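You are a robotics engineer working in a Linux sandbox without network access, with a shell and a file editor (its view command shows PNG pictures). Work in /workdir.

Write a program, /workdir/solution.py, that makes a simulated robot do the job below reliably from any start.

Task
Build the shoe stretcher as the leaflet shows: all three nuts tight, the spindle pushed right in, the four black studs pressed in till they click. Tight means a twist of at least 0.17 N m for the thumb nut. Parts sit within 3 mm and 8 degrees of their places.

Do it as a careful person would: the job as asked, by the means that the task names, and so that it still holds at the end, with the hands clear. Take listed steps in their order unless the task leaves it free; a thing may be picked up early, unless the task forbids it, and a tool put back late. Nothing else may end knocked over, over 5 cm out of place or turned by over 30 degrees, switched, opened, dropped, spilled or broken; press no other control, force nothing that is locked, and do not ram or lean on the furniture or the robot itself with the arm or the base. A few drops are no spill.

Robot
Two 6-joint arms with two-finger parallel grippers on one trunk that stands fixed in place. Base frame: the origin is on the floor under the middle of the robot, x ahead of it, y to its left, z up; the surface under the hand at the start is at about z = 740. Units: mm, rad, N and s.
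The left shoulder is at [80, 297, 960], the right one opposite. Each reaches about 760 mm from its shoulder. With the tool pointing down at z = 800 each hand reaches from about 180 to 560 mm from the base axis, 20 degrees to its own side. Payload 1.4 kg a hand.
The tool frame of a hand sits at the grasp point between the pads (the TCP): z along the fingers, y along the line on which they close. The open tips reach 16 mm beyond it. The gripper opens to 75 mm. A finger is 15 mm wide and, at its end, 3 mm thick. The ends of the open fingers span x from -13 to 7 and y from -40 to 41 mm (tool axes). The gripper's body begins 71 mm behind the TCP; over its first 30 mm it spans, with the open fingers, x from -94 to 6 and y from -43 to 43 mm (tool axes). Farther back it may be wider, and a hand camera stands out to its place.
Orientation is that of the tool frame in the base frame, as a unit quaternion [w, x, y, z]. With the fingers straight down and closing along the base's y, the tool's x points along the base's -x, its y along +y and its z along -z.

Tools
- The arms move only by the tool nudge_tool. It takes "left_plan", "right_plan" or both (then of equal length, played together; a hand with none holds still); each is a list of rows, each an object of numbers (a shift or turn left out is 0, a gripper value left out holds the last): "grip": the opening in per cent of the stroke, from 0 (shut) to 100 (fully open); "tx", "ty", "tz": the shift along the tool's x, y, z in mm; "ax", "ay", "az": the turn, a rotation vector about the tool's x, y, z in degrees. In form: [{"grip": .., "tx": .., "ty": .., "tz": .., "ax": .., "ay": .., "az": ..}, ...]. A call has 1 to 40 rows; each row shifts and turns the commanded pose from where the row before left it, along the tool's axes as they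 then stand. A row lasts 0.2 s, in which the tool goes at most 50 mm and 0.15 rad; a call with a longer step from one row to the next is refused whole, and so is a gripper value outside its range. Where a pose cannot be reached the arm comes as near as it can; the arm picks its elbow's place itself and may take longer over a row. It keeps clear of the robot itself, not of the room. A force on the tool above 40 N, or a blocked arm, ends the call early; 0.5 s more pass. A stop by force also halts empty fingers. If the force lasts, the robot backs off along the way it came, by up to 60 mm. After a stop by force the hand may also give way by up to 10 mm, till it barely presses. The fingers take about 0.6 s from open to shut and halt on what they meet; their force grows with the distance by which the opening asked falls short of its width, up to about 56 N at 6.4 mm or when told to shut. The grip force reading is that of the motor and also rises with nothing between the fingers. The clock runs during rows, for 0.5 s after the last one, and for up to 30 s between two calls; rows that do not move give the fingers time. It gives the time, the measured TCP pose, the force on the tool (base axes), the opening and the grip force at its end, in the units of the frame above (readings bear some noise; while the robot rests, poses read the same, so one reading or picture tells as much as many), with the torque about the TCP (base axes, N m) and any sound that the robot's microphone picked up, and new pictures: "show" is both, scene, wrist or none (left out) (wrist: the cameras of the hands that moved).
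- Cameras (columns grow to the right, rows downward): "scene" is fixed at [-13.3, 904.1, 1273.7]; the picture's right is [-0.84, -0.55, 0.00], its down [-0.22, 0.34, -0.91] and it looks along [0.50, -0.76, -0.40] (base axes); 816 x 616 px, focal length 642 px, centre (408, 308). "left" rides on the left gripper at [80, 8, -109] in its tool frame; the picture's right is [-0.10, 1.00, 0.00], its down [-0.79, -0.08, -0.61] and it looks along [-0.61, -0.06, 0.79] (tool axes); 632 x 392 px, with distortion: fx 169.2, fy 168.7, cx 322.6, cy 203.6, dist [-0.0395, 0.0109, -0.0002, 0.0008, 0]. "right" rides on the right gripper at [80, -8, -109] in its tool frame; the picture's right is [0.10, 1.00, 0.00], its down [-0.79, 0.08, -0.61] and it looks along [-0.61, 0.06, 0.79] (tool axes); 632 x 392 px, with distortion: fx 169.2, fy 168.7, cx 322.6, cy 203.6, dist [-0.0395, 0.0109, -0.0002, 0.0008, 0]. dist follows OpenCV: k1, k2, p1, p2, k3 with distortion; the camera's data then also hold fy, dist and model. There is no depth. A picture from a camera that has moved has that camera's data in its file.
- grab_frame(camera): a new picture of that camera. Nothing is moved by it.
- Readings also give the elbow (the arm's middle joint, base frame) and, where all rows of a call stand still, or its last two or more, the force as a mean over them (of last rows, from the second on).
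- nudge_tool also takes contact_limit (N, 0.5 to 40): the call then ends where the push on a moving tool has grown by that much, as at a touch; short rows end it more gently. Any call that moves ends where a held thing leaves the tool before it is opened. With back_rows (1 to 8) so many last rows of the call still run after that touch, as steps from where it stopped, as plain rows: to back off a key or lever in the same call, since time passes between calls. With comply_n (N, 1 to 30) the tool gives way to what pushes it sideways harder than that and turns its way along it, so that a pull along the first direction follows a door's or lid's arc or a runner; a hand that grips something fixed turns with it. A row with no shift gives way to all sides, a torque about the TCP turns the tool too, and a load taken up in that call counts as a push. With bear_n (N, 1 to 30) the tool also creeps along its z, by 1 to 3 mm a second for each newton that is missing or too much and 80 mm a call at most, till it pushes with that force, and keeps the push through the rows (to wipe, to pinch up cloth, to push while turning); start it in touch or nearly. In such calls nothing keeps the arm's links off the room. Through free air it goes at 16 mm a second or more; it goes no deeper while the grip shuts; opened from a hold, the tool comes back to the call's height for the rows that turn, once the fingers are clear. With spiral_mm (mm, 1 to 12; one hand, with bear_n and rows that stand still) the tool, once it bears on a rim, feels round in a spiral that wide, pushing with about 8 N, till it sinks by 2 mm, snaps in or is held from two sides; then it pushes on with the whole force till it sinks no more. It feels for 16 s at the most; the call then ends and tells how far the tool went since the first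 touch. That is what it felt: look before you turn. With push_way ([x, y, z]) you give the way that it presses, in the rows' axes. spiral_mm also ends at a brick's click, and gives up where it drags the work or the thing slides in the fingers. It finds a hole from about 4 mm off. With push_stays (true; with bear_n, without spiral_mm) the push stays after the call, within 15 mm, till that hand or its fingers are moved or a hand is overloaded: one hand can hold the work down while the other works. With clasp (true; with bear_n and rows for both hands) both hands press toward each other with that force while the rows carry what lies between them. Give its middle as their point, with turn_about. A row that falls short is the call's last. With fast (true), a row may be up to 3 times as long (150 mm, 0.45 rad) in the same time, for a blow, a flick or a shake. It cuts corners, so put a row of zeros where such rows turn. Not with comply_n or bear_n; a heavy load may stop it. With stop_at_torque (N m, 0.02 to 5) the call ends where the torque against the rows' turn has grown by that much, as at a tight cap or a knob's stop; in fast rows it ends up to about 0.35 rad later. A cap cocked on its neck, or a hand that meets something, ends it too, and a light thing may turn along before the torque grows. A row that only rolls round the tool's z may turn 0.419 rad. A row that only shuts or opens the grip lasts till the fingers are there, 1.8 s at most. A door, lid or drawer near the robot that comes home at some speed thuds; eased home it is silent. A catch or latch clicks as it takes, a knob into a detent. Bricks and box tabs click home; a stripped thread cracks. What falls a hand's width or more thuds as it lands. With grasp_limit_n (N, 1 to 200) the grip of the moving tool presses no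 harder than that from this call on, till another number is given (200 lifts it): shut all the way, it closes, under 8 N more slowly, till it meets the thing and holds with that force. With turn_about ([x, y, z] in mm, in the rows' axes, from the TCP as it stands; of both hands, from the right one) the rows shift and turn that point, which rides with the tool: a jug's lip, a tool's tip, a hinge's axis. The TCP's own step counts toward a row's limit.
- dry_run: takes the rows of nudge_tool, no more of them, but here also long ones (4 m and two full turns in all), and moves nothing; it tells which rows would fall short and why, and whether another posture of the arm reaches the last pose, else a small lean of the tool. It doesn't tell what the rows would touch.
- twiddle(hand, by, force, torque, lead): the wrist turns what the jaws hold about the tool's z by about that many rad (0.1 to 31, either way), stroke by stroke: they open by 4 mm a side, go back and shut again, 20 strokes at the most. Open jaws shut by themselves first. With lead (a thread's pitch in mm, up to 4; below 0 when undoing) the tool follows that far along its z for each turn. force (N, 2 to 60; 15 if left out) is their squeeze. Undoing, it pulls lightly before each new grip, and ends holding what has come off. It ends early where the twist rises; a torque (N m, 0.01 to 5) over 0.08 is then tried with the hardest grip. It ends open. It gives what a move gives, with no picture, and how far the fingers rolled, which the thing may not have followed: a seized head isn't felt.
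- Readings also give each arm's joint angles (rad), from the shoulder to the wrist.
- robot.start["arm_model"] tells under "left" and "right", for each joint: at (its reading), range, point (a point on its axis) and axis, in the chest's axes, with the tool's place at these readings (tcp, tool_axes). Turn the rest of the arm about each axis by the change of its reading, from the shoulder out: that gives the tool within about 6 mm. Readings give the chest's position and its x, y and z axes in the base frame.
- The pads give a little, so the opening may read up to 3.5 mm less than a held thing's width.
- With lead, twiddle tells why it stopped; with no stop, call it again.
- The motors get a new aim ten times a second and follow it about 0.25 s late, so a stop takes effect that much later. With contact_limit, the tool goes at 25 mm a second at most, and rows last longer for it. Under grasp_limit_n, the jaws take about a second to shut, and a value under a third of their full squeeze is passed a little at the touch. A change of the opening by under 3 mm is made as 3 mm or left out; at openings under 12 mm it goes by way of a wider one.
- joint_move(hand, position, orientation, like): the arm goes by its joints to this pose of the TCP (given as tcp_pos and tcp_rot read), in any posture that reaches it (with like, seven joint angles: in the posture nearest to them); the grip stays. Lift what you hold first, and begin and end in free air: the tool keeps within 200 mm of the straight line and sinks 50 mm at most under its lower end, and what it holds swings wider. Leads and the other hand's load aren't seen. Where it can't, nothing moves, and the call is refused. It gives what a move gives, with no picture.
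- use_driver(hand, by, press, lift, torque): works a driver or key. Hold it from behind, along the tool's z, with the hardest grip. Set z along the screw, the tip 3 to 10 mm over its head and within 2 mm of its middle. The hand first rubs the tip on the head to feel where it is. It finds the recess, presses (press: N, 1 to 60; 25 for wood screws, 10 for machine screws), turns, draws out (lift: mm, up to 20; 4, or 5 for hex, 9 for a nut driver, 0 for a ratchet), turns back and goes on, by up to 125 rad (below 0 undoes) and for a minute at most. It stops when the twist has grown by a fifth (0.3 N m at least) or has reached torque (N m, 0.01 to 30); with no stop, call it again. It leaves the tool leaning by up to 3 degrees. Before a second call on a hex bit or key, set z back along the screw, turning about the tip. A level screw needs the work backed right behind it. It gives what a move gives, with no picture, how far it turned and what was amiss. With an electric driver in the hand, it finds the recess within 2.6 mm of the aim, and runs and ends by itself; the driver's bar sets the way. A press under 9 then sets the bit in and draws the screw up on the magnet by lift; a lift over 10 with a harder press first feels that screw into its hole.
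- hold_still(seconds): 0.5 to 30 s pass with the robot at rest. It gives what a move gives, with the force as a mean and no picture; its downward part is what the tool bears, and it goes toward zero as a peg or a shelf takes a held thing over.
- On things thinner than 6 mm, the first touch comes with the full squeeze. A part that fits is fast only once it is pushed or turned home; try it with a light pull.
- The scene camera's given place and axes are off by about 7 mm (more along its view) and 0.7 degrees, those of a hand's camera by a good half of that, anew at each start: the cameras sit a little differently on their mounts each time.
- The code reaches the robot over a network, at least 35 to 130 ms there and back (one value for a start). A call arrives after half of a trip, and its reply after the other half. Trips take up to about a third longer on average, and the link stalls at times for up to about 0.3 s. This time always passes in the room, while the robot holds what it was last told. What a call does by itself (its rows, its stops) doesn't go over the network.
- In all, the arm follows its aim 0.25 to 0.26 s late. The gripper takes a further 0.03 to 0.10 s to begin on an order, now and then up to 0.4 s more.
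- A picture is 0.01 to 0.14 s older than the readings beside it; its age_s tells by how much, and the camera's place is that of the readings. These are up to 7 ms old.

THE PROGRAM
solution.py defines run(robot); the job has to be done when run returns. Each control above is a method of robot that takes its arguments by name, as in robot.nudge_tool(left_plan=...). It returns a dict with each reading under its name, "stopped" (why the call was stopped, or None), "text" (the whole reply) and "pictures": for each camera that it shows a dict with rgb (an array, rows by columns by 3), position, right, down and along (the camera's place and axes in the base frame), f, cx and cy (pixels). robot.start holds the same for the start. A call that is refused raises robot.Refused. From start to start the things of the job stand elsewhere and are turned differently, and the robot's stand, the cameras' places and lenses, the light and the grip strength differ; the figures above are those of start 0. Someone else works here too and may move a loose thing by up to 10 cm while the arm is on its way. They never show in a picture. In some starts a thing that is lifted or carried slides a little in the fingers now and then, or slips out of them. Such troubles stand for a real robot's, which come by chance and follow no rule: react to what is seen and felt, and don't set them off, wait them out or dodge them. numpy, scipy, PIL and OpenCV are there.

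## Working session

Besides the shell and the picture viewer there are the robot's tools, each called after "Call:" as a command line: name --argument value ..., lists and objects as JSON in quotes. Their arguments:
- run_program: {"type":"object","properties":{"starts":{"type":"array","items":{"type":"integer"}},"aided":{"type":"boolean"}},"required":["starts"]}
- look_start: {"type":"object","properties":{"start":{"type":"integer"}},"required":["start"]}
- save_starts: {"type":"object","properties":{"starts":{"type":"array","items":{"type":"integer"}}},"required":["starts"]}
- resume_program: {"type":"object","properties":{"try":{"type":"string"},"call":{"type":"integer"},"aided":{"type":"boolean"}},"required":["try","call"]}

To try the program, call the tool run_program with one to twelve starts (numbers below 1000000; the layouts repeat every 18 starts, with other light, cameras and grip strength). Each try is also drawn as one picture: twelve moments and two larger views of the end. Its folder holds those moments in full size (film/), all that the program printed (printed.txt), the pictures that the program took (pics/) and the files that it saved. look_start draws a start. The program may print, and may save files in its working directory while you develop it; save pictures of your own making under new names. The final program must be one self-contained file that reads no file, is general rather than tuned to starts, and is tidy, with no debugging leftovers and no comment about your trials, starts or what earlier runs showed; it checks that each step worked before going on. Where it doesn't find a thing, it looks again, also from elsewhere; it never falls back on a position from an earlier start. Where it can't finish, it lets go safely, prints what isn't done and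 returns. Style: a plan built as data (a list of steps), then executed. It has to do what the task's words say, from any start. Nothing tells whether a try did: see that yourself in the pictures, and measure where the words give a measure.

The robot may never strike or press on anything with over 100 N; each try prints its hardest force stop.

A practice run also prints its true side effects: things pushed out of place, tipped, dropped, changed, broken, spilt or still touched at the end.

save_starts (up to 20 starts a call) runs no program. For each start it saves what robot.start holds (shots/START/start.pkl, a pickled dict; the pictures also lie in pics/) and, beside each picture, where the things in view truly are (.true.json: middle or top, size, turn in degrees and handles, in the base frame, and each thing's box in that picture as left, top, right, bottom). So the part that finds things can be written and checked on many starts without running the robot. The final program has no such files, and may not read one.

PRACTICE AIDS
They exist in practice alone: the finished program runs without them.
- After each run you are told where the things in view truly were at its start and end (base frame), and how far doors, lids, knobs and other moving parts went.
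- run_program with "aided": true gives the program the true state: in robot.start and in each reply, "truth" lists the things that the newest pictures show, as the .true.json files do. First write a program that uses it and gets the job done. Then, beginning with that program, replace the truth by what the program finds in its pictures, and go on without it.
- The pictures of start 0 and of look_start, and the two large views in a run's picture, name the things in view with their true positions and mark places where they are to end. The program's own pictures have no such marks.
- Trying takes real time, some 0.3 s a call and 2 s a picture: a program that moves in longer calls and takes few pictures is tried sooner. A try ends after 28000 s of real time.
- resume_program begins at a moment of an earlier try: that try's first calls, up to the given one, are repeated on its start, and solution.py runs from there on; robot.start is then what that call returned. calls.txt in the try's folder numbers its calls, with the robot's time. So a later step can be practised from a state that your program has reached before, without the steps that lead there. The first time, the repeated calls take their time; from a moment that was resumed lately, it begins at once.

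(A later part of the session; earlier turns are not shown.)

View /workdir/w/all0.png

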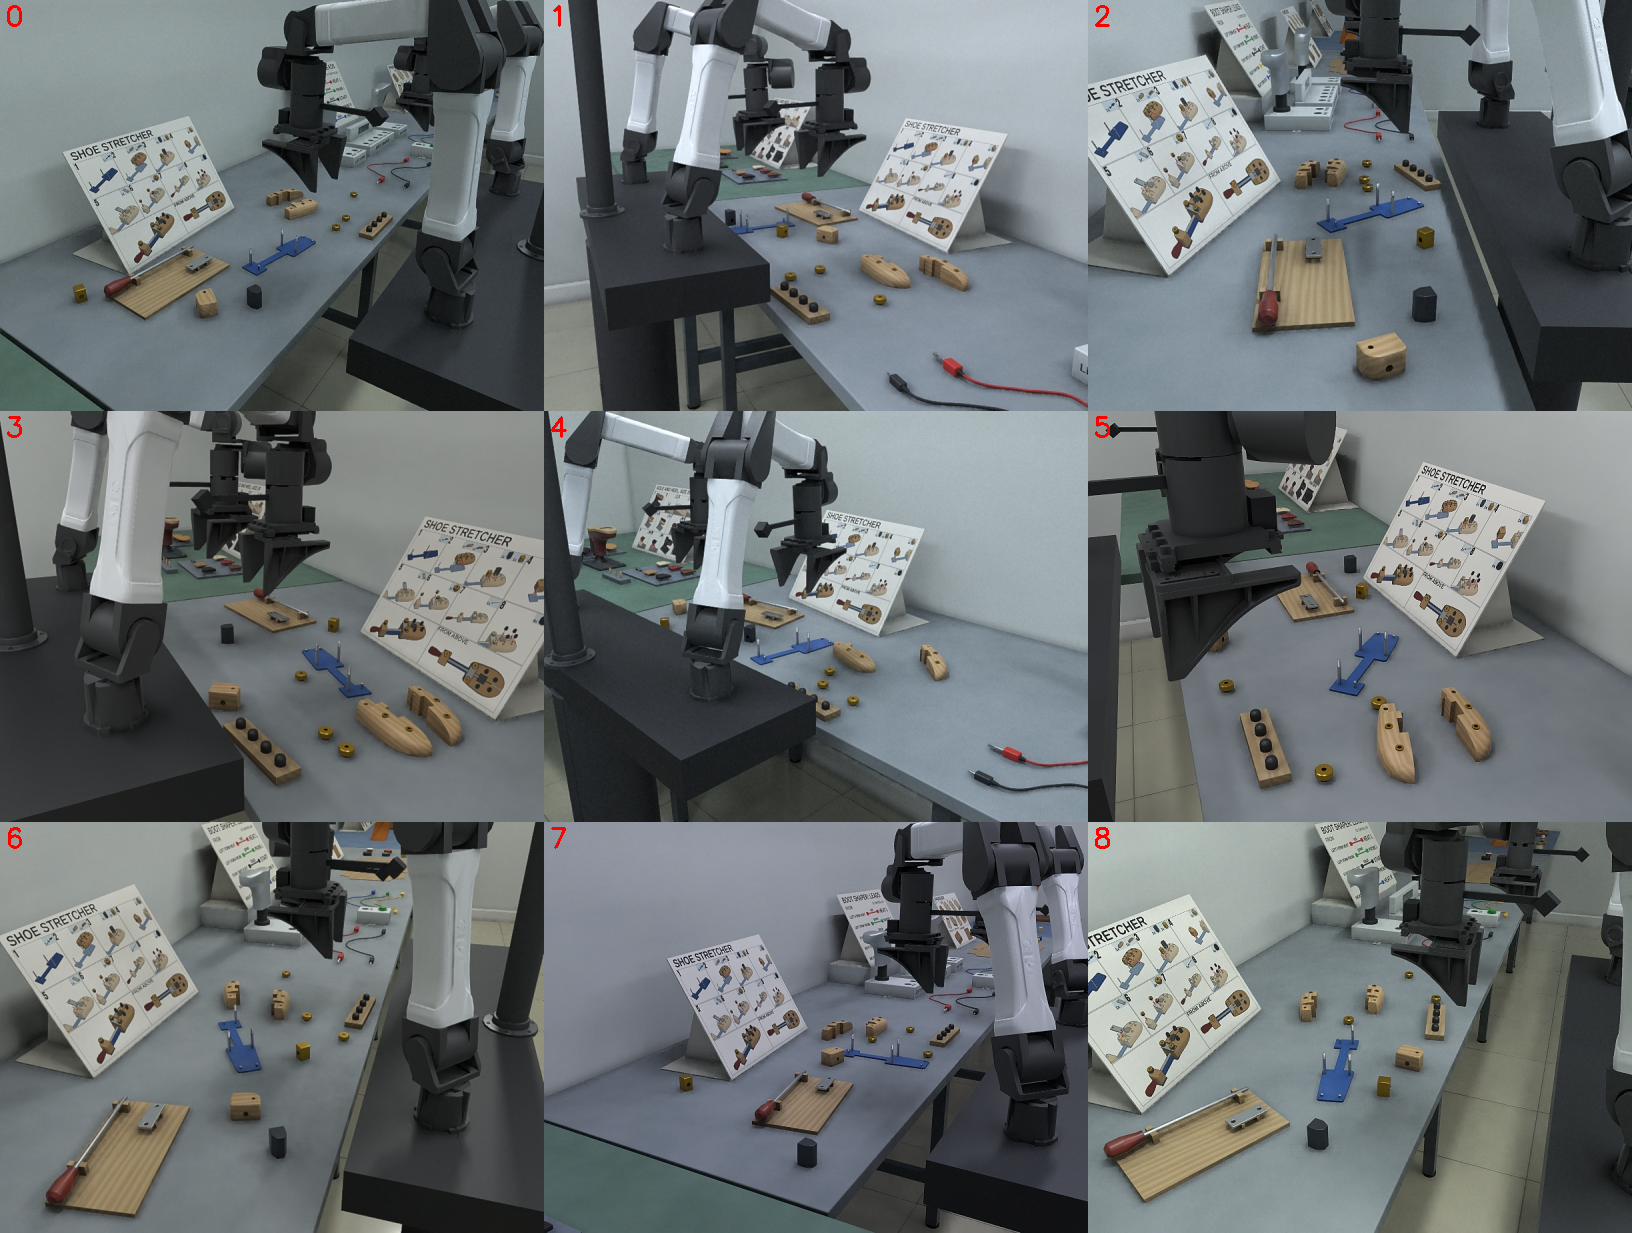

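View /workdir/w/all1.png

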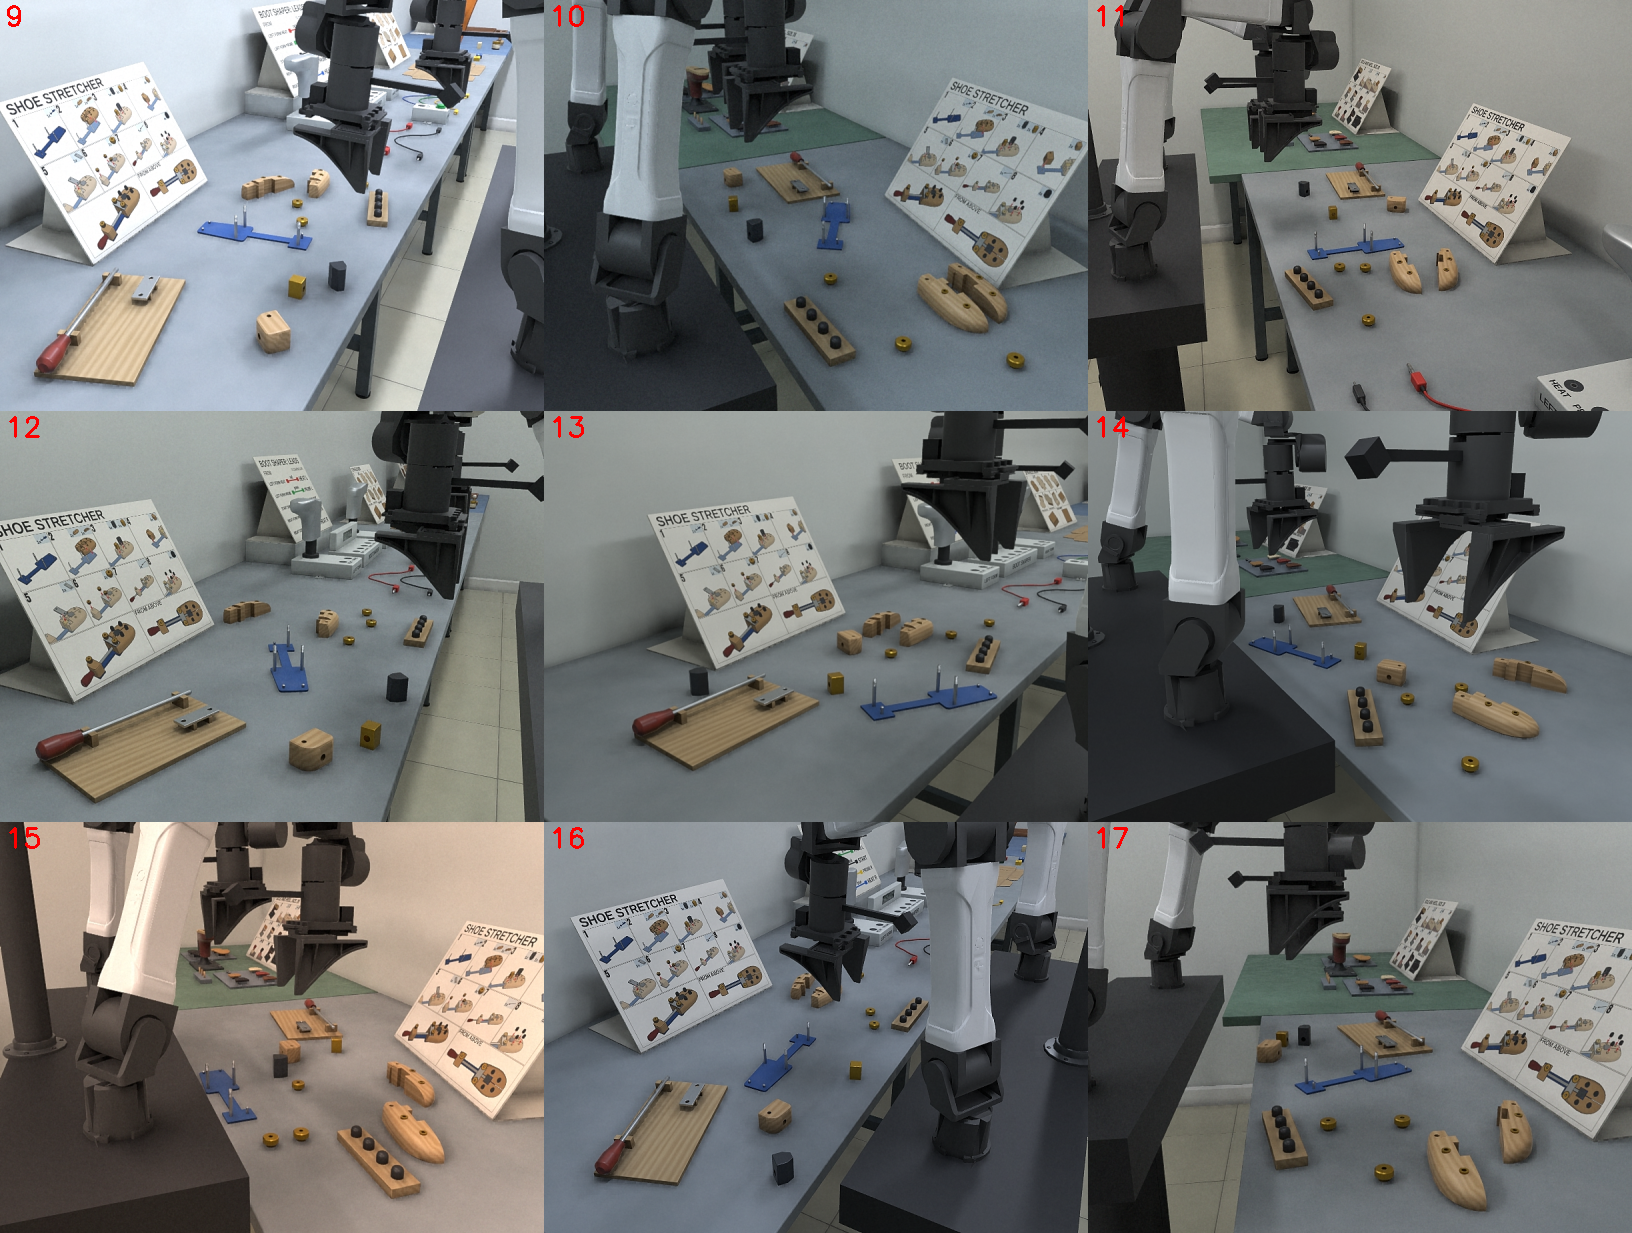

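View /workdir/w/leaf.png

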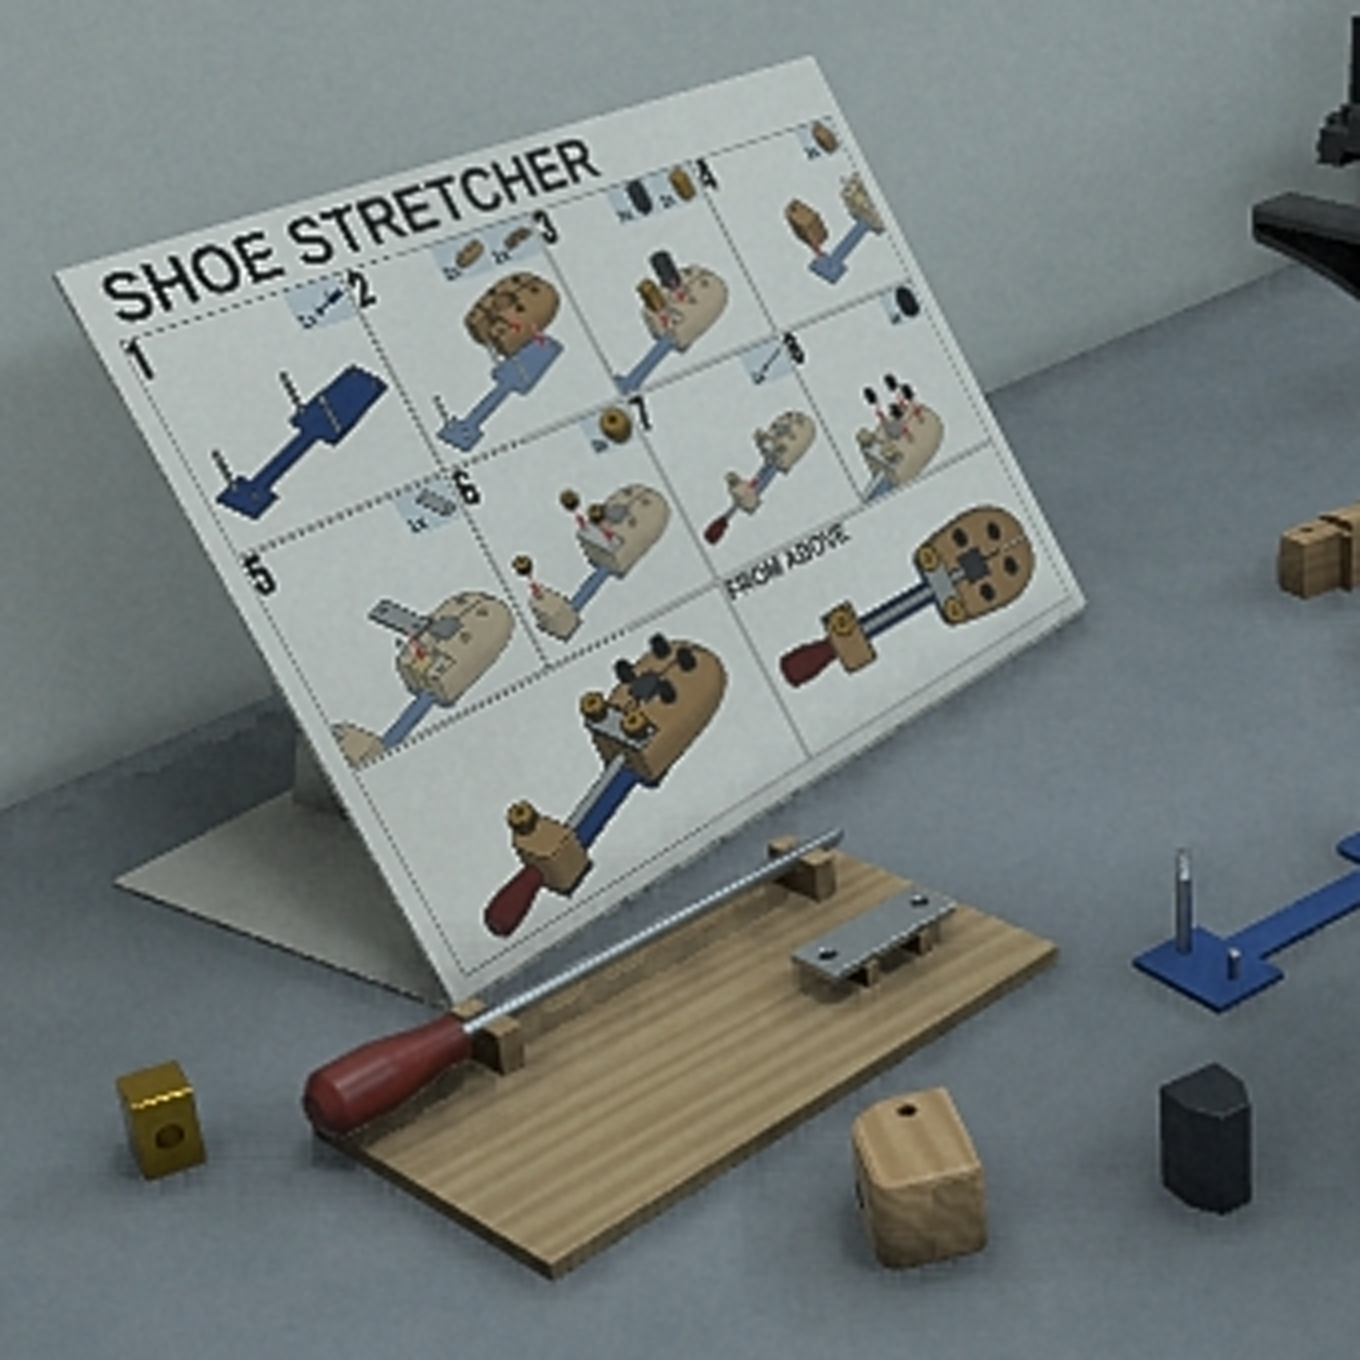

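```bash
cd /workdir; python3 -c "
import json,pickle
for s in range(18):
    seen={}
    for c in ['scene','left','right']:
        for t in json.load(open(f'/workdir/shots/{s}/pics/000_{c}.true.json'))['things']:
            seen[(t['name'],tuple(t['centre']))]=t
    d=pickle.load(open(f'shots/{s}/start.pkl','rb'))
    o=f'{s}: '
    for k,t in seen.items():
        n={'stretcher frame':'F','left toe block':'L','right toe block':'R','brass bearing':'B','wedge':'W','heel block':'H','link plate':'P','spindle':'S','thumb nut':'n','plug block':'PB','pressure stud':None}.get(t['name'],t['name'])
        if n: o+=f'{n}({t[\"centre\"][0]:.0f},{t[\"centre\"][1]:.0f}'+(f',{t[\"yaw\"]:.0f}) ' if n!='n' else ') ')
    print(o, 'z',[t['foot_top_z'][0] for t in seen.values() if t['name']=='stretcher frame'])
    print('     ',d['left_tcp_pos'],d['right_tcp_pos'],d['chest position'],d['scene']['position'] if 'scene' in d else d['pictures']['scene']['position'], d['pictures']['scene']['f'], d['pictures']['left']['f'],d['pictures']['left']['cx'],d['pictures']['left']['dist'], d['pictures']['right']['f'], d['pictures']['left']['rgb'].shape)
" 2>&1 | head -60; python3 -c "
import pickle
d=pickle.load(open('/workdir/shots/0/start.pkl','rb')); print(d.keys())"
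```

```text
0: F(473,122,-100) L(648,-169,-105) R(549,-120,-106) B(715,503,-21) W(409,319,163) H(481,387,-124) P(592,283,-3) S(658,359,-93) n(424,-143) n(421,-74) n(477,-318) black plug(362,-498,-90)  z [740.0]
      [306.3, 248.6, 1014.1] [295.3, -411.1, 984.2] [0.1, -0.1, 960.0] [ -13.3  904.1 1273.7] 641.5 169.2 322.6 [-0.0395  0.0109 -0.0002  0.0008  0.    ] 169.2 (392, 632, 3)
1: F(328,138,-178) L(563,-359,-82) R(448,-304,-87) B(370,43,-62) W(283,206,104) H(458,-39,-155) P(528,137,8) S(577,224,-82) n(348,-224) n(278,-235) n(380,-408) PB(242,-358,-85)  z [740.0]
      [303.5, 135.5, 959.0] [347.0, -187.0, 959.2] [0.1, 0.1, 960.0] [ -121.4 -1219.7  1162.8] 846.2 169.2 322.6 [-0.0395  0.0109 -0.0002  0.0008  0.    ] 169.2 (392, 632, 3)
2: F(317,-83,-145) L(466,-279,-94) R(398,-293,-94) B(231,43,-143) W(252,250,16) H(307,354,-64) P(412,89,7) S(463,175,-83) n(329,-205) n(337,-253) n(332,-363) PB(221,-281,-66)  z [740.0]
      [271.2, 35.6, 960.0] [279.3, -183.6, 1013.1] [-0.2, 0.0, 960.0] [ 324.6  842.8 1153.2] 818.4 169.2 322.6 [-0.0395  0.0109 -0.0002  0.0008  0.    ] 169.2 (392, 632, 3)
3: F(490,-87,83) L(539,-315,-98) R(444,-319,-85) B(610,103,-146) W(355,139,167) H(254,-126,-125) P(511,202,8) S(560,289,-82) n(416,-94) n(356,-281) n(360,-331) PB(250,-274,-83)  z [740.0]
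      [306.0, 132.6, 959.7] [305.0, -136.8, 959.8] [-0.0, 0.0, 960.0] [-4.000e-01 -8.268e+02  1.156e+03] 737.6 169.2 322.6 [-0.0395  0.0109 -0.0002  0.0008  0.    ] 169.2 (392, 632, 3)
4: F(455,-56,-8) L(612,-354,-127) R(500,-205,-104) B(316,305,-38) W(427,73,17) H(419,398,160) P(560,147,9) S(608,235,-81) n(422,-211) n(366,-246) n(356,-339) PB(293,-277,-95)  z [740.0]
      [304.6, 139.3, 959.8] [352.7, -177.5, 958.9] [0.1, -0.2, 960.1] [ -396.8 -1004.1  1276.3] 846.2 169.2 322.6 [-0.0395  0.0109 -0.0002  0.0008  0.    ] 169.2 (392, 632, 3)
5: F(557,-126,47) L(616,-358,-94) R(498,-361,-107) B(653,147,-141) W(683,309,178) H(317,33,-33) P(526,125,0) S(586,204,-90) n(315,-129) n(521,-261) n(397,-379) black plug(312,-648,-90)  z [740.0]
      [279.4, 434.8, 958.3] [240.4, -487.4, 1018.3] [0.1, 0.0, 960.1] [ 249.8 -901.7 1217.7] 828.8 169.2 322.6 [-0.0395  0.0109 -0.0002  0.0008  0.    ] 169.2 (392, 632, 3)
6: F(461,3,123) L(561,-212,-68) R(426,-194,-77) B(318,16,46) W(283,298,121) H(364,222,110) P(502,293,8) S(552,379,-82) n(254,-78) n(352,-148) n(469,-382) PB(239,-210,-94)  z [740.0]
      [254.1, 96.0, 1015.1] [299.7, -144.1, 959.5] [-0.0, -0.1, 960.0] [  97.2  898.4 1287.6] 789.9 169.2 322.6 [-0.0395  0.0109 -0.0002  0.0008  0.    ] 169.2 (392, 632, 3)
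7: F(461,-177,-177) L(657,-302,-91) R(565,-386,-87) B(763,200,-20) W(385,340,176) H(561,-92,165) P(496,68,9) S(544,156,-81) n(538,-283) n(371,-242) n(479,-417) black plug(362,-698,-90)  z [740.0]
      [269.6, 49.3, 1003.0] [265.0, -582.8, 960.3] [0.2, 0.0, 959.9] [ -20.2 1053.7 1230.2] 846.2 169.2 322.6 [-0.0395  0.0109 -0.0002  0.0008  0.    ] 169.2 (392, 632, 3)
8: F(545,51,105) L(721,-158,-66) R(587,-254,-74) B(437,97,12) W(484,262,172) H(422,-10,87) P(613,263,-25) S(703,309,-115) n(603,-128) n(450,-310) n(557,-434) black plug(412,-598,-90)  z [740.0]
      [301.0, 144.1, 993.2] [269.7, -451.4, 958.0] [0.0, -0.1, 960.0] [ 190.8  797.  1273.8] 762.8 169.2 322.6 [-0.0395  0.0109 -0.0002  0.0008  0.    ] 169.2 (392, 632, 3)
9: F(550,-10,8) L(624,-219,-113) R(527,-296,-80) B(399,140,-179) W(349,88,130) H(385,262,-131) P(603,250,18) S(637,344,-72) n(487,-95) n(530,-172) n(436,-337) black plug(362,-598,-90)  z [740.0]
      [303.5, 133.7, 958.7] [266.2, -460.3, 958.2] [0.1, -0.0, 960.0] [ 120.8  838.5 1230.5] 841.7 169.2 322.6 [-0.0395  0.0109 -0.0002  0.0008  0.    ] 169.2 (392, 632, 3)
10: F(500,65,56) L(578,-276,-90) R(510,-284,-90) B(337,227,73) W(331,77,8) H(384,377,3) P(506,250,-4) S(572,325,-94) n(386,-129) n(397,-325) n(511,-421) PB(306,-238,-89)  z [740.0]
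      [325.3, 223.6, 1001.5] [266.3, -58.9, 1012.6] [0.1, 0.1, 960.0] [  11.5 -811.2 1236.7] 811.0 169.2 322.6 [-0.0395  0.0109 -0.0002  0.0008  0.    ] 169.2 (392, 632, 3)
11: F(495,-68,2) L(638,-241,-110) R(544,-229,-95) B(489,132,-95) W(450,329,128) H(664,142,64) P(592,309,-3) S(658,385,-93) n(433,-160) n(483,-177) n(430,-372) PB(353,-225,-79)  z [740.0]
      [301.7, 144.0, 959.7] [291.9, -161.9, 1011.8] [0.2, -0.1, 960.0] [  177.6 -1177.5  1270.6] 846.2 169.2 322.6 [-0.0395  0.0109 -0.0002  0.0008  0.    ] 169.2 (392, 632, 3)
12: F(540,-91,117) L(731,-337,-106) R(532,-331,-82) B(343,121,-103) W(336,-33,41) H(402,191,-24) P(577,171,-21) S(663,223,-111) n(466,-248) n(449,-377) n(476,-453) black plug(362,-698,-90)  z [740.0]
      [267.1, 52.4, 960.1] [287.8, -567.1, 959.8] [-0.2, -0.1, 960.0] [ 222.9  787.5 1129.4] 846.2 169.2 322.6 [-0.0395  0.0109 -0.0002  0.0008  0.    ] 169.2 (392, 632, 3)
13: F(379,-18,-122) L(636,-282,-82) R(542,-281,-86) B(519,39,56) W(691,176,61) H(609,-132,64) P(560,140,-3) S(625,216,-93) n(528,-148) n(486,-315) n(455,-438) PB(388,-247,-76)  z [740.0]
      [253.5, 98.8, 1020.4] [373.3, -251.1, 959.2] [-0.0, 0.0, 960.1] [  26.   711.3 1123.9] 846.2 169.2 322.6 [-0.0395  0.0109 -0.0002  0.0008  0.    ] 169.2 (392, 632, 3)
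14: F(339,54,114) L(659,-290,-61) R(484,-362,-73) B(446,-41,40) W(393,250,-128) H(440,-159,-147) P(498,209,-15) S(579,268,-105) n(412,-240) n(517,-259) n(372,-427) black plug(312,-648,-90)  z [740.0]
      [311.2, 119.2, 959.8] [249.3, -478.0, 1012.0] [-0.1, -0.1, 960.0] [ -55.2 -818.6 1137.5] 728.3 169.2 322.6 [-0.0395  0.0109 -0.0002  0.0008  0.    ] 169.2 (392, 632, 3)
15: F(243,-5,91) L(560,-98,-89) R(453,-248,-97) B(522,131,155) W(363,43,-15) H(413,120,177) P(504,271,-8) S(576,340,-98) n(372,-26) n(263,-194) n(310,-193) PB(378,-286,-90)  z [740.0]
      [253.8, 99.1, 1009.2] [318.7, -99.7, 960.0] [0.0, 0.2, 960.0] [  56.7 -798.1 1114.3] 770.7 169.2 322.6 [-0.0395  0.0109 -0.0002  0.0008  0.    ] 169.2 (392, 632, 3)
16: F(459,90,93) L(602,-234,-75) R(512,-218,-94) B(305,73,-159) W(289,358,-129) H(363,264,-7) P(525,283,20) S(556,379,-70) n(348,-124) n(382,-181) n(496,-372) black plug(312,-548,-90)  z [740.0]
      [304.2, 132.6, 959.3] [276.0, -442.0, 977.4] [0.1, 0.0, 959.9] [ -15.5  805.  1288.7] 745.2 169.2 322.6 [-0.0395  0.0109 -0.0002  0.0008  0.    ] 169.2 (392, 632, 3)
17: F(427,1,24) L(607,-265,-107) R(491,-349,-91) B(299,217,163) W(348,223,73) H(275,129,161) P(512,160,11) S(556,250,-79) n(466,-201) n(361,-195) n(415,-336) PB(298,-222,-82)  z [740.0]
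      [318.7, 103.5, 959.2] [294.5, -158.0, 1003.1] [0.2, 0.0, 959.9] [ 309.9 -891.7 1078.4] 821.7 169.2 322.6 [-0.0395  0.0109 -0.0002  0.0008  0.    ] 169.2 (392, 632, 3)
dict_keys(['stopped', 'text', 't', 'left_tcp_pos', 'left_tcp_rot', 'left_force', 'left_ft_torque', 'left_gripper_width', 'left_gripper_force', 'left_joint angles', 'left_elbow', 'right_tcp_pos', 'right_tcp_rot', 'right_force', 'right_ft_torque', 'right_gripper_width', 'right_gripper_force', 'right_joint angles', 'right_elbow', 'chest position', 'chest axes', 'pictures', 'arm_model'])
```

```bash
cd /workdir; cat > solution.py <<'EOF'
import numpy as np, pickle, time, os
from scipy.spatial.transform import Rotation as Rot

def q2R(q):
    return Rot.from_quat([q[1], q[2], q[3], q[0]]).as_matrix()
def R2q(R):
    x, y, z, w = Rot.from_matrix(R).as_quat()
    return [float(w), float(x), float(y), float(z)]
DOWN = np.diag([-1., 1., -1.])
def down(yaw, pitch=0):
    return Rot.from_euler('z', yaw, degrees=True).as_matrix() @ Rot.from_euler('y', pitch, degrees=True).as_matrix() @ DOWN

def run(robot):
    print(os.getcwd(), robot.start.keys())
    print(robot.start.get('truth'))
    st = robot.start
    log = []
    def pose(r, h):
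        return np.array(r[h + '_tcp_pos']), q2R(r[h + '_tcp_rot'])
    cmd = {h: pose(st, h) for h in ('left', 'right')}
    def rows(h, p1, R1, step=40):
        p0, R0 = cmd[h]
        rv = Rot.from_matrix(R0.T @ R1).as_rotvec()
        n = int(max(1, np.ceil(np.linalg.norm(p1 - p0) / step), np.ceil(np.linalg.norm(rv) / 0.13)))
        out = []
        R = R0
        for i in range(n):
            d = R.T @ (p1 - p0) / n
            a = np.degrees(rv / n)
            out.append(dict(tx=d[0], ty=d[1], tz=d[2], ax=a[0], ay=a[1], az=a[2]))
            R = R @ Rot.from_rotvec(rv / n).as_matrix()
        return [{k: float(v) for k, v in r.items()} for r in out]
    def go(h, p, R, show='wrist', **kw):
        p = np.array(p, float)
        t = time.time()
        r = robot.nudge_tool(**{h + '_plan': rows(h, p, R)}, show=show, **kw)
        cmd[h] = (p, R)
        pp, RR = pose(r, h)
        print('go', h, p, 'err', np.round(pp - p, 1), np.round(np.degrees(Rot.from_matrix(RR @ R.T).as_rotvec()), 2), r[h + '_force'], r['stopped'], 't', r['t'], 'real', round(time.time() - t, 2))
        log.append(r)
        return r
    r = go('left', [400, 200, 950], down(0))
    print(r['text']); print(r.keys())
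    r = go('left', [400, 200, 950], down(0))
    r = go('left', [400, 200, 950], down(0))
    r = go('left', [470, 122, 880], down(0))
    r = go('left', [470, 122, 830], down(0))
    for k in range(3):
        r = robot.nudge_tool(left_plan=[dict(tx=1.0)])
        print(r['left_tcp_pos'])
    for k in range(3):
        r = robot.nudge_tool(left_plan=[dict(tx=-1.0)])
        print(r['left_tcp_pos'])
    r = go('left', [470, 122, 900], down(0))
    r = go('left', [600, 150, 900], down(0, -25))
    r = go('left', [660, 150, 900], down(0, -25))
    print(robot.dry_run(left_plan=[dict(tz=300)])['text'])
    r = robot.grab_frame(camera='scene'); print(r.keys(), r['text'])
    pickle.dump(log, open('log.pkl', 'wb'))
EOF
```

```text
(no output)
```

Call:
run_program --starts '[0]' --aided true

```text
start 0: the program ran to its end; ended at 13 s after 16 calls; force stops 0; side effects: none; picture: runs/002_start0/film.png
truly, at the start (base frame, mm): stretcher frame middle [473.0, 122.0, 766.0], turned -100.0 degrees; left toe block middle [648.0, -169.0, 758.0], turned -105.0 degrees; right toe block middle [549.0, -120.0, 758.0], turned -106.0 degrees; brass bearing middle [715.0, 503.0, 755.0], turned -21.0 degrees; wedge middle [409.0, 319.0, 760.0], turned 163.0 degrees; heel block middle [481.0, 387.0, 757.0], turned -124.0 degrees; link plate middle [592.0, 283.0, 760.0], turned -3.0 degrees; spindle middle [658.0, 359.0, 764.0], turned -93.0 degrees; pressure stud middle [334.0, -91.0, 758.0], turned -90.0 degrees; pressure stud middle [334.0, -127.0, 758.0], turned -90.0 degrees; pressure stud middle [334.0, -163.0, 758.0], turned -90.0 degrees; pressure stud middle [333.0, -199.0, 758.0], turned -90.0 degrees; thumb nut middle [424.0, -143.0,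 747.0], turned 97.0 degrees; thumb nut middle [421.0, -74.0, 747.0], turned 131.0 degrees; thumb nut middle [477.0, -318.0, 747.0], turned -124.0 degrees; black plug middle [362.0, -498.0, 746.0], turned -90.0 degrees
truly, at the end (base frame, mm): stretcher frame middle [473.0, 122.0, 766.0], turned -100.0 degrees; left toe block middle [648.0, -169.0, 758.0], turned -105.0 degrees; right toe block middle [549.0, -120.0, 758.0], turned -106.0 degrees; brass bearing middle [715.0, 503.0, 755.0], turned -21.0 degrees; wedge middle [409.0, 319.0, 760.0], turned 163.0 degrees; heel block middle [481.0, 387.0, 757.0], turned -124.0 degrees; link plate middle [592.0, 283.0, 760.0], turned -3.0 degrees; spindle middle [658.0, 359.0, 764.0], turned -93.0 degrees; pressure stud middle [334.0, -91.0, 758.0], turned -90.0 degrees; pressure stud middle [334.0, -127.0, 758.0], turned -90.0 degrees; pressure stud middle [334.0, -163.0, 758.0], turned -90.0 degrees; pressure stud middle [333.0, -199.0, 758.0], turned -90.0 degrees; thumb nut middle [424.0, -143.0, 747.0], turned 97.0 degrees; thumb nut middle [421.0, -74.0, 747.0], turned 131.0 degrees; thumb nut middle [477.0, -318.0, 747.0], turned -124.0 degrees; leaflet middle [816.0, 189.0, 873.0], turned -86.0 degrees
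0], 'size': [12.0, 12.0, 52.0], 'yaw': -90.0, 'tilt': 90, 'foot_top_z': [740.0, 752.0]}]
go left [400. 200. 950.] err [ 0.3 -3.6  3.6] [-0.11  0.34  0.11] [-3.4, 1.3, -1.4] None t 1.4 real 2.48
t: 1.4
left_tcp_pos: [400.3, 196.4, 953.6]
left_tcp_rot: [-0.003, -0.001, 1.0, -0.001]
left_force: [-3.4, 1.3, -1.4]
left_ft_torque: [0.02, 0.02, -0.02]
left_gripper_width: 75.0
left_gripper_force: 0.1
left_joint angles: [0.262, 0.503, 0.0, 1.299, 1.346, 1.567, 0.264]
left_elbow: [202.0, 262.0, 1191.1]
right_tcp_pos: [295.4, -411.2, 984.2]
right_tcp_rot: [0.001, 0.002, 1.0, -0.007]
right_force: [0.6, 0.5, -0.4]
right_ft_torque: [0.01, 0.0, 0.01]
right_gripper_width: 75.0
right_gripper_force: 0.1
right_joint angles: [-0.372, 0.101, 0.0, 1.702, 1.332, 1.585, -0.37]
right_elbow: [103.0, -317.2, 1223.0]
left joints allow a turn about the tool's z of: [2.443, -1.745]
chest position: [0.1, -0.1, 960.0]
chest axes: [[1.0, 0.0, 0.0], [0.0, 1.0, 0.0], [0.0, 0.0, 1.0]]
dict_keys(['stopped', 'text', 't', 'left_tcp_pos', 'left_tcp_rot', 'left_force', 'left_ft_torque', 'left_gripper_width', 'left_gripper_force', 'left_joint angles', 'left_elbow', 'right_tcp_pos', 'right_tcp_rot', 'right_force', 'right_ft_torque', 'right_gripper_width', 'right_gripper_force', 'right_joint angles', 'right_elbow', "left joints allow a turn about the tool's z of", 'chest position', 'chest axes', 'truth', 'pictures'])
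go left [400. 200. 950.] err [ 0.5 -3.3  3.7] [-0.11  0.23  0.11] [-1.5, 0.1, -0.1] None t 2.2 real 1.64
go left [400. 200. 950.] err [ 0.5 -3.3  3.7] [-0.11  0.23  0.11] [-1.3, 0.6, -0.5] None t 3.0 real 1.67
go left [470. 122. 880.] err [0.3 0.8 2.3] [-0.23  0.23  0.11] [-7.6, 2.9, -1.6] None t 4.4 real 2.35
go left [470. 122. 830.] err [ 1.7 -0.2  2.5] [-0.46  0.    0.11] [0.3, 0.0, 0.8] None t 5.3 real 1.86
[470.0, 122.7, 830.1]
[468.1, 123.2, 828.7]
[466.9, 123.3, 827.3]
[467.7, 123.1, 828.4]
[469.0, 122.7, 829.9]
[470.6, 121.6, 831.7]
go left [470. 122. 900.] err [ 2.5 -0.3  0.1] [-0.23  0.11  0.11] [-2.5, 1.3, -0.7] None t 11.0 real 1.89
go left [600. 150. 900.] err [ 0.8 -1.1  3.5] [-0.14  0.04  0.09] [-5.4, 1.6, 0.2] None t 12.4 real 2.41
go left [660. 150. 900.] err [-56.2  -1.    2.2] [-0.25 -0.18  0.06] [-1.8, 0.2, 0.8] None t 13.2 real 1.5
left hand would fall short: row 1 (row 1: the arm can't take that pose from this posture; short by 270.0 mm and 0.0 rad; no clear posture reaches the last pose from here)
dict_keys(['stopped', 'text', 'taken', 'truth', 'pictures']) taken
```

```bash
cd /workdir; ls -la runs/ runs/002_start0 runs/002_start0/pics | head -80; cat runs/002_start0/calls.txt | cut -c1-250; head -c 600 runs/002_start0/printed.txt; python3 -c "
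import pickle
L=pickle.load(open('runs/002_start0/log.pkl','rb'))
print(L[4]['truth'])
"; cat runs/002_start0/pics/*5*json | head -c 1500
```

```text
runs/:
total 12
drwxr-xr-x 3 agent agent 4096 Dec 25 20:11 .
drwxr-xr-x 7 agent agent 4096 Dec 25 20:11 ..
drwxr-xr-x 4 agent agent 4096 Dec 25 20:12 002_start0

runs/002_start0:
total 6876
drwxr-xr-x 4 agent agent    4096 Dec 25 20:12 .
drwxr-xr-x 3 agent agent    4096 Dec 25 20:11 ..
-rw-r--r-- 1 agent agent     314 Jan  1  1970 calls.txt
drwxr-xr-x 2 agent agent    4096 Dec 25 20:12 film
-rw-r--r-- 1 agent agent 1023398 Jan  1  1970 film.png
-rw-r--r-- 1 agent agent 5983245 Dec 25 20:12 log.pkl
drwxr-xr-x 2 agent agent    4096 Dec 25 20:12 pics
-rw-r--r-- 1 agent agent    5106 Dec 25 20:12 printed.txt
-rw-r--r-- 1 agent agent    2536 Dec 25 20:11 solution.py

runs/002_start0/pics:
total 4324
drwxr-xr-x 2 agent agent   4096 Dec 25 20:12 .
drwxr-xr-x 4 agent agent   4096 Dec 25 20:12 ..
-rw-r--r-- 1 agent agent    274 Jan  1  1970 000_left.json
-rw-r--r-- 1 agent agent 286816 Jan  1  1970 000_left.png
-rw-r--r-- 1 agent agent    277 Jan  1  1970 000_right.json
-rw-r--r-- 1 agent agent 350915 Jan  1  1970 000_right.png
-rw-r--r-- 1 agent agent    194 Jan  1  1970 000_scene.json
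-rw-r--r-- 1 agent agent 728373 Jan  1  1970 000_scene.png
-rw-r--r-- 1 agent agent    275 Jan  1  1970 001_left.json
-rw-r--r-- 1 agent agent 281047 Jan  1  1970 001_left.png
-rw-r--r-- 1 agent agent    276 Jan  1  1970 002_left.json
-rw-r--r-- 1 agent agent 281892 Jan  1  1970 002_left.png
-rw-r--r-- 1 agent agent    275 Jan  1  1970 003_left.json
-rw-r--r-- 1 agent agent 283833 Jan  1  1970 003_left.png
-rw-r--r-- 1 agent agent    275 Jan  1  1970 004_left.json
-rw-r--r-- 1 agent agent 280518 Jan  1  1970 004_left.png
-rw-r--r-- 1 agent agent    274 Jan  1  1970 005_left.json
-rw-r--r-- 1 agent agent 276713 Jan  1  1970 005_left.png
-rw-r--r-- 1 agent agent    276 Jan  1  1970 013_left.json
-rw-r--r-- 1 agent agent 282044 Jan  1  1970 013_left.png
-rw-r--r-- 1 agent agent    274 Jan  1  1970 015_left.json
-rw-r--r-- 1 agent agent 280271 Jan  1  1970 015_left.png
-rw-r--r-- 1 agent agent    275 Jan  1  1970 016_left.json
-rw-r--r-- 1 agent agent 279061 Jan  1  1970 016_left.png
-rw-r--r-- 1 agent agent    192 Jan  1  1970 018_scene.json
-rw-r--r-- 1 agent agent 737258 Jan  1  1970 018_scene.png
1 1.4 s nudge_tool
2 2.2 s nudge_tool
3 3.0 s nudge_tool
4 4.4 s nudge_tool
5 5.3 s nudge_tool
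6 6.2 s nudge_tool
7 6.9 s nudge_tool
8 7.7 s nudge_tool
9 8.5 s nudge_tool
10 9.2 s nudge_tool
11 10.0 s nudge_tool
12 11.0 s nudge_tool
13 12.4 s nudge_tool
14 13.2 s nudge_tool
15 13.3 s dry_run
16 13.3 s grab_frame
/workdir/runs/002_start0 dict_keys(['stopped', 'text', 't', 'left_tcp_pos', 'left_tcp_rot', 'left_force', 'left_ft_torque', 'left_gripper_width', 'left_gripper_force', 'left_joint angles', 'left_elbow', 'right_tcp_pos', 'right_tcp_rot', 'right_force', 'right_ft_torque', 'right_gripper_width', 'right_gripper_force', 'right_joint angles', 'right_elbow', 'chest position', 'chest axes', 'truth', 'pictures', 'arm_model'])
[{'name': 'stretcher frame', 'centre': [473.0, 122.0, 766.0], 'size': [216.0, 61.0, 51.0], 'yaw': -100.0, 'tilt': 0, 'foot_top_z': [740.0, 791.0]}, {'name': 'left toe block', 'cen[{'name': 'stretcher frame', 'centre': [473.0, 122.0, 766.0], 'size': [216.0, 61.0, 51.0], 'yaw': -100.0, 'tilt': 0, 'foot_top_z': [740.0, 791.0]}, {'name': 'left toe block', 'centre': [648.0, -169.0, 758.0], 'size': [132.0, 41.0, 37.0], 'yaw': -105.0, 'tilt': 0, 'foot_top_z': [740.0, 777.0]}, {'name': 'right toe block', 'centre': [549.0, -120.0, 758.0], 'size': [132.0, 41.0, 37.0], 'yaw': -106.0, 'tilt': 0, 'foot_top_z': [740.0, 777.0]}, {'name': 'brass bearing', 'centre': [715.0, 503.0, 755.0], 'size': [22.0, 20.0, 30.0], 'yaw': -21.0, 'tilt': 0, 'foot_top_z': [740.0, 770.0]}, {'name': 'wedge', 'centre': [409.0, 319.0, 760.0], 'size': [27.0, 24.0, 40.0], 'yaw': 163.0, 'tilt': 0, 'foot_top_z': [740.0, 780.0]}, {'name': 'heel block', 'centre': [481.0, 387.0, 757.0], 'size': [36.0, 50.0, 34.0], 'yaw': -124.0, 'tilt': 0, 'foot_top_z': [740.0, 774.0]}, {'name': 'link plate', 'centre': [592.0, 283.0, 760.0], 'size': [24.0, 64.0, 4.0], 'yaw': -3.0, 'tilt': 0, 'foot_top_z':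 [758.0, 762.0]}, {'name': 'spindle', 'centre': [658.0, 359.0, 764.0], 'size': [240.0, 26.0, 26.0], 'yaw': -93.0, 'tilt': 9, 'foot_top_z': [749.0, 779.0]}, {'name': 'pressure stud', 'centre': [334.0, -91.0, 758.0], 'size': [16.0, 16.0, 20.0], 'yaw': -90.0, 'tilt': 0, 'foot_top_z': [748.0, 768.0]}, {'name': 'pressure stud', 'centre': [334.0, -127.0, 758.0], 'size': [16.0, 16.0, 20.0], 'yaw': -90.0, 'tilt': 0, 'foot_top_z': [748.0, 768.0]}, {'name': 'pressure stud', 'centre': [334.0, -163.0, 758.0], 'size': [16.0, 16.0, 20.0], 'yaw': -90.0, 'tilt': 0, 'foot_top_z': [748.0, 768.0]}, {'name': 'pressure stud', 'centre': [333.0, -199.0, 758.0], 'size': [16.0, 16.0, 20.0], 'yaw': -90.0, 'tilt': 0, 'foot_top_z': [748.0, 768.0]}, {'name': 'thumb nut', 'centre': [424.0, -143.0, 747.0], 'size': [23.0, 23.0, 14.0], 'yaw': 97.0, 'tilt': 0, 'foot_top_z': [740.0, 754.0]}, {'name': 'thumb nut', 'centre': [421.0, -74.0, 747.0], 'size': [23.0, 23.0, 14.0], 'yaw': 131.0, 'tilt': 0, 'foot_top_z': [740.0, 754.0]}, {'name': 'thumb nut', 'centre': [477.0, -318.0, 747.0], 'size': [23.0, 23.0, 14.0], 'yaw': -124.0, 'tilt': 0, 'foot_top_z': [740.0, 754.0]}, {'name': 'black plug', 'centre': [362.0, -498.0, 746.0], 'size': [12.0, 12.0, 52.0], 'yaw': -90.0, 'tilt': 90, 'foot_top_z': [740.0, 752.0]}]
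{"position": [391.5, 130.3, 941.8], "right": [0.0974, 0.9952, -0.0066], "down": [0.7864, -0.0728, 0.6134], "along": [0.61, -0.0649, -0.7898], "f": 169.2, "cx": 322.6, "cy": 203.6, "fy": 168.7, "dist": [-0.0395, 0.0109, -0.0002, 0.0008, 0], "model": "radial", "age_s": 0.092}{"position": [481.7, 156.4, 968.7], "right": [0.0879, 0.9954, 0.0386], "down": [0.4553, -0.0746, 0.8872], "along": [0.886, -0.0604, -0.4598], "f": 169.2, "cx": 322.6, "cy": 203.6, "fy": 168.7, "dist": [-0.0395, 0.0109, -0.0002, 0.0008, 0], "model": "radial", "age_s": 0.094}
```

View /workdir/runs/002_start0/film.png

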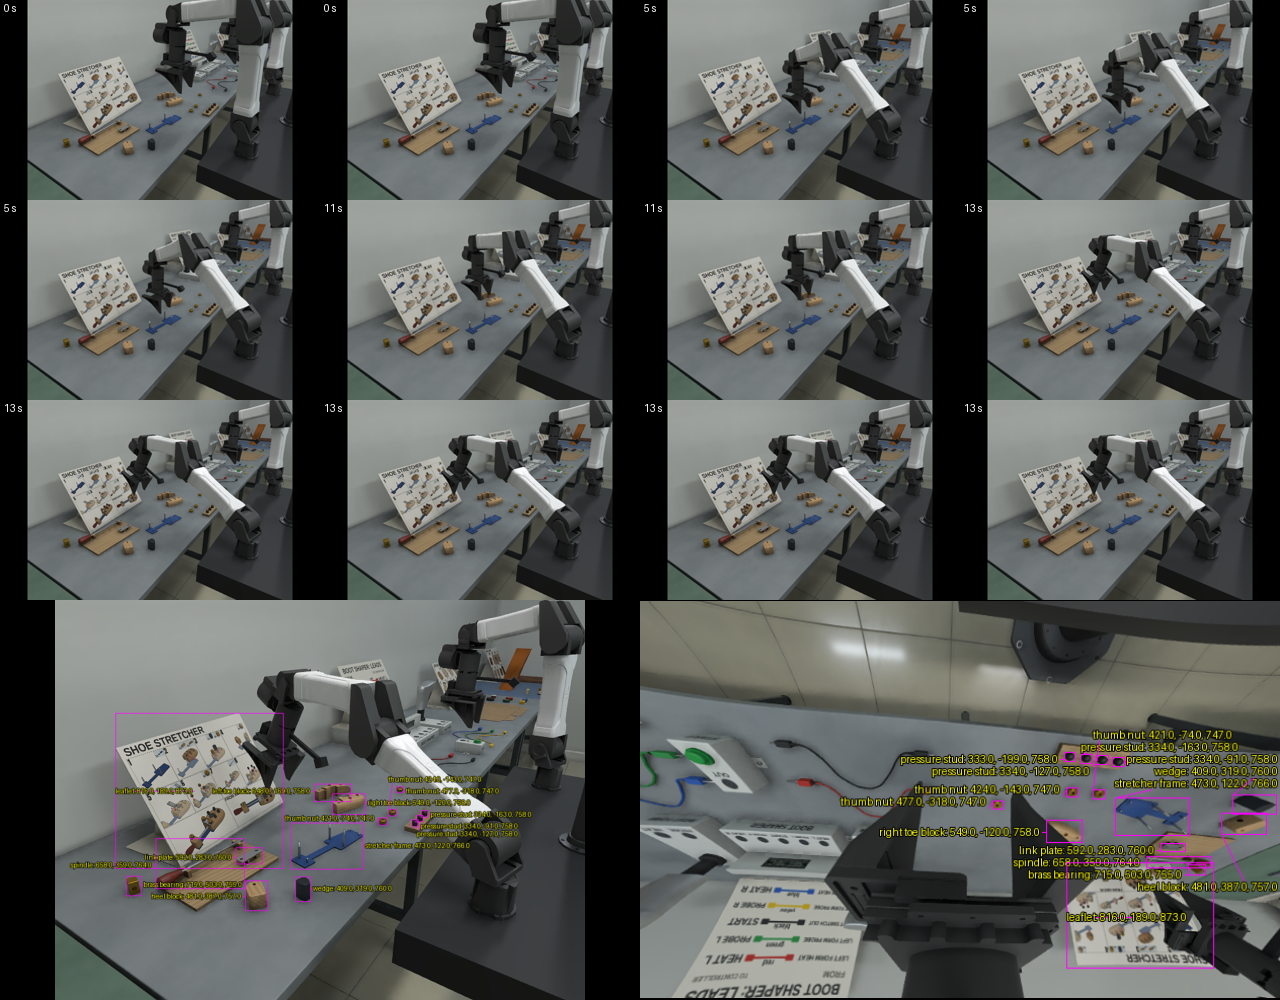

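```bash
cd /workdir; python3 -c "
import cv2, numpy as np, pickle
a=cv2.imread('runs/002_start0/pics/005_left.png'); b=cv2.imread('runs/002_start0/pics/016_left.png')
cv2.imwrite('w/a.png',cv2.resize(np.vstack([a,b]),None,fx=2,fy=2,interpolation=cv2.INTER_CUBIC))
L=pickle.load(open('runs/002_start0/log.pkl','rb'))
print(L[-1]['text'])
"
```

```text
t: 13.2
left_tcp_pos: [603.8, 149.0, 902.2]
left_tcp_rot: [0.218, -0.001, 0.976, -0.002]
left_force: [-1.8, 0.2, 0.8]
left_ft_torque: [0.03, -0.05, 0.01]
left_gripper_width: 75.0
left_gripper_force: 0.1
left_joint angles: [0.286, 1.183, 0.0, 0.309, 1.225, 1.689, 0.262]
left_elbow: [314.0, 225.1, 1059.9]
left hand out of reach, approached as far as the arm can: row 1 (row 1: the arm can't take that pose from this posture; short by 27.0 mm and 0.0 rad)
right_tcp_pos: [295.3, -411.2, 984.2]
right_tcp_rot: [0.001, 0.002, 1.0, -0.007]
right_force: [0.1, -0.5, -0.1]
right_ft_torque: [-0.01, 0.01, -0.02]
right_gripper_width: 75.0
right_gripper_force: 0.1
right_joint angles: [-0.372, 0.101, 0.0, 1.702, 1.332, 1.585, -0.37]
right_elbow: [103.0, -317.2, 1223.0]
left joints allow a turn about the tool's z of: [0.175, -1.745]
chest position: [0.1, -0.1, 960.0]
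chest axes: [[1.0, 0.0, 0.0], [0.0, 1.0, 0.0], [0.0, 0.0, 1.0]]
```

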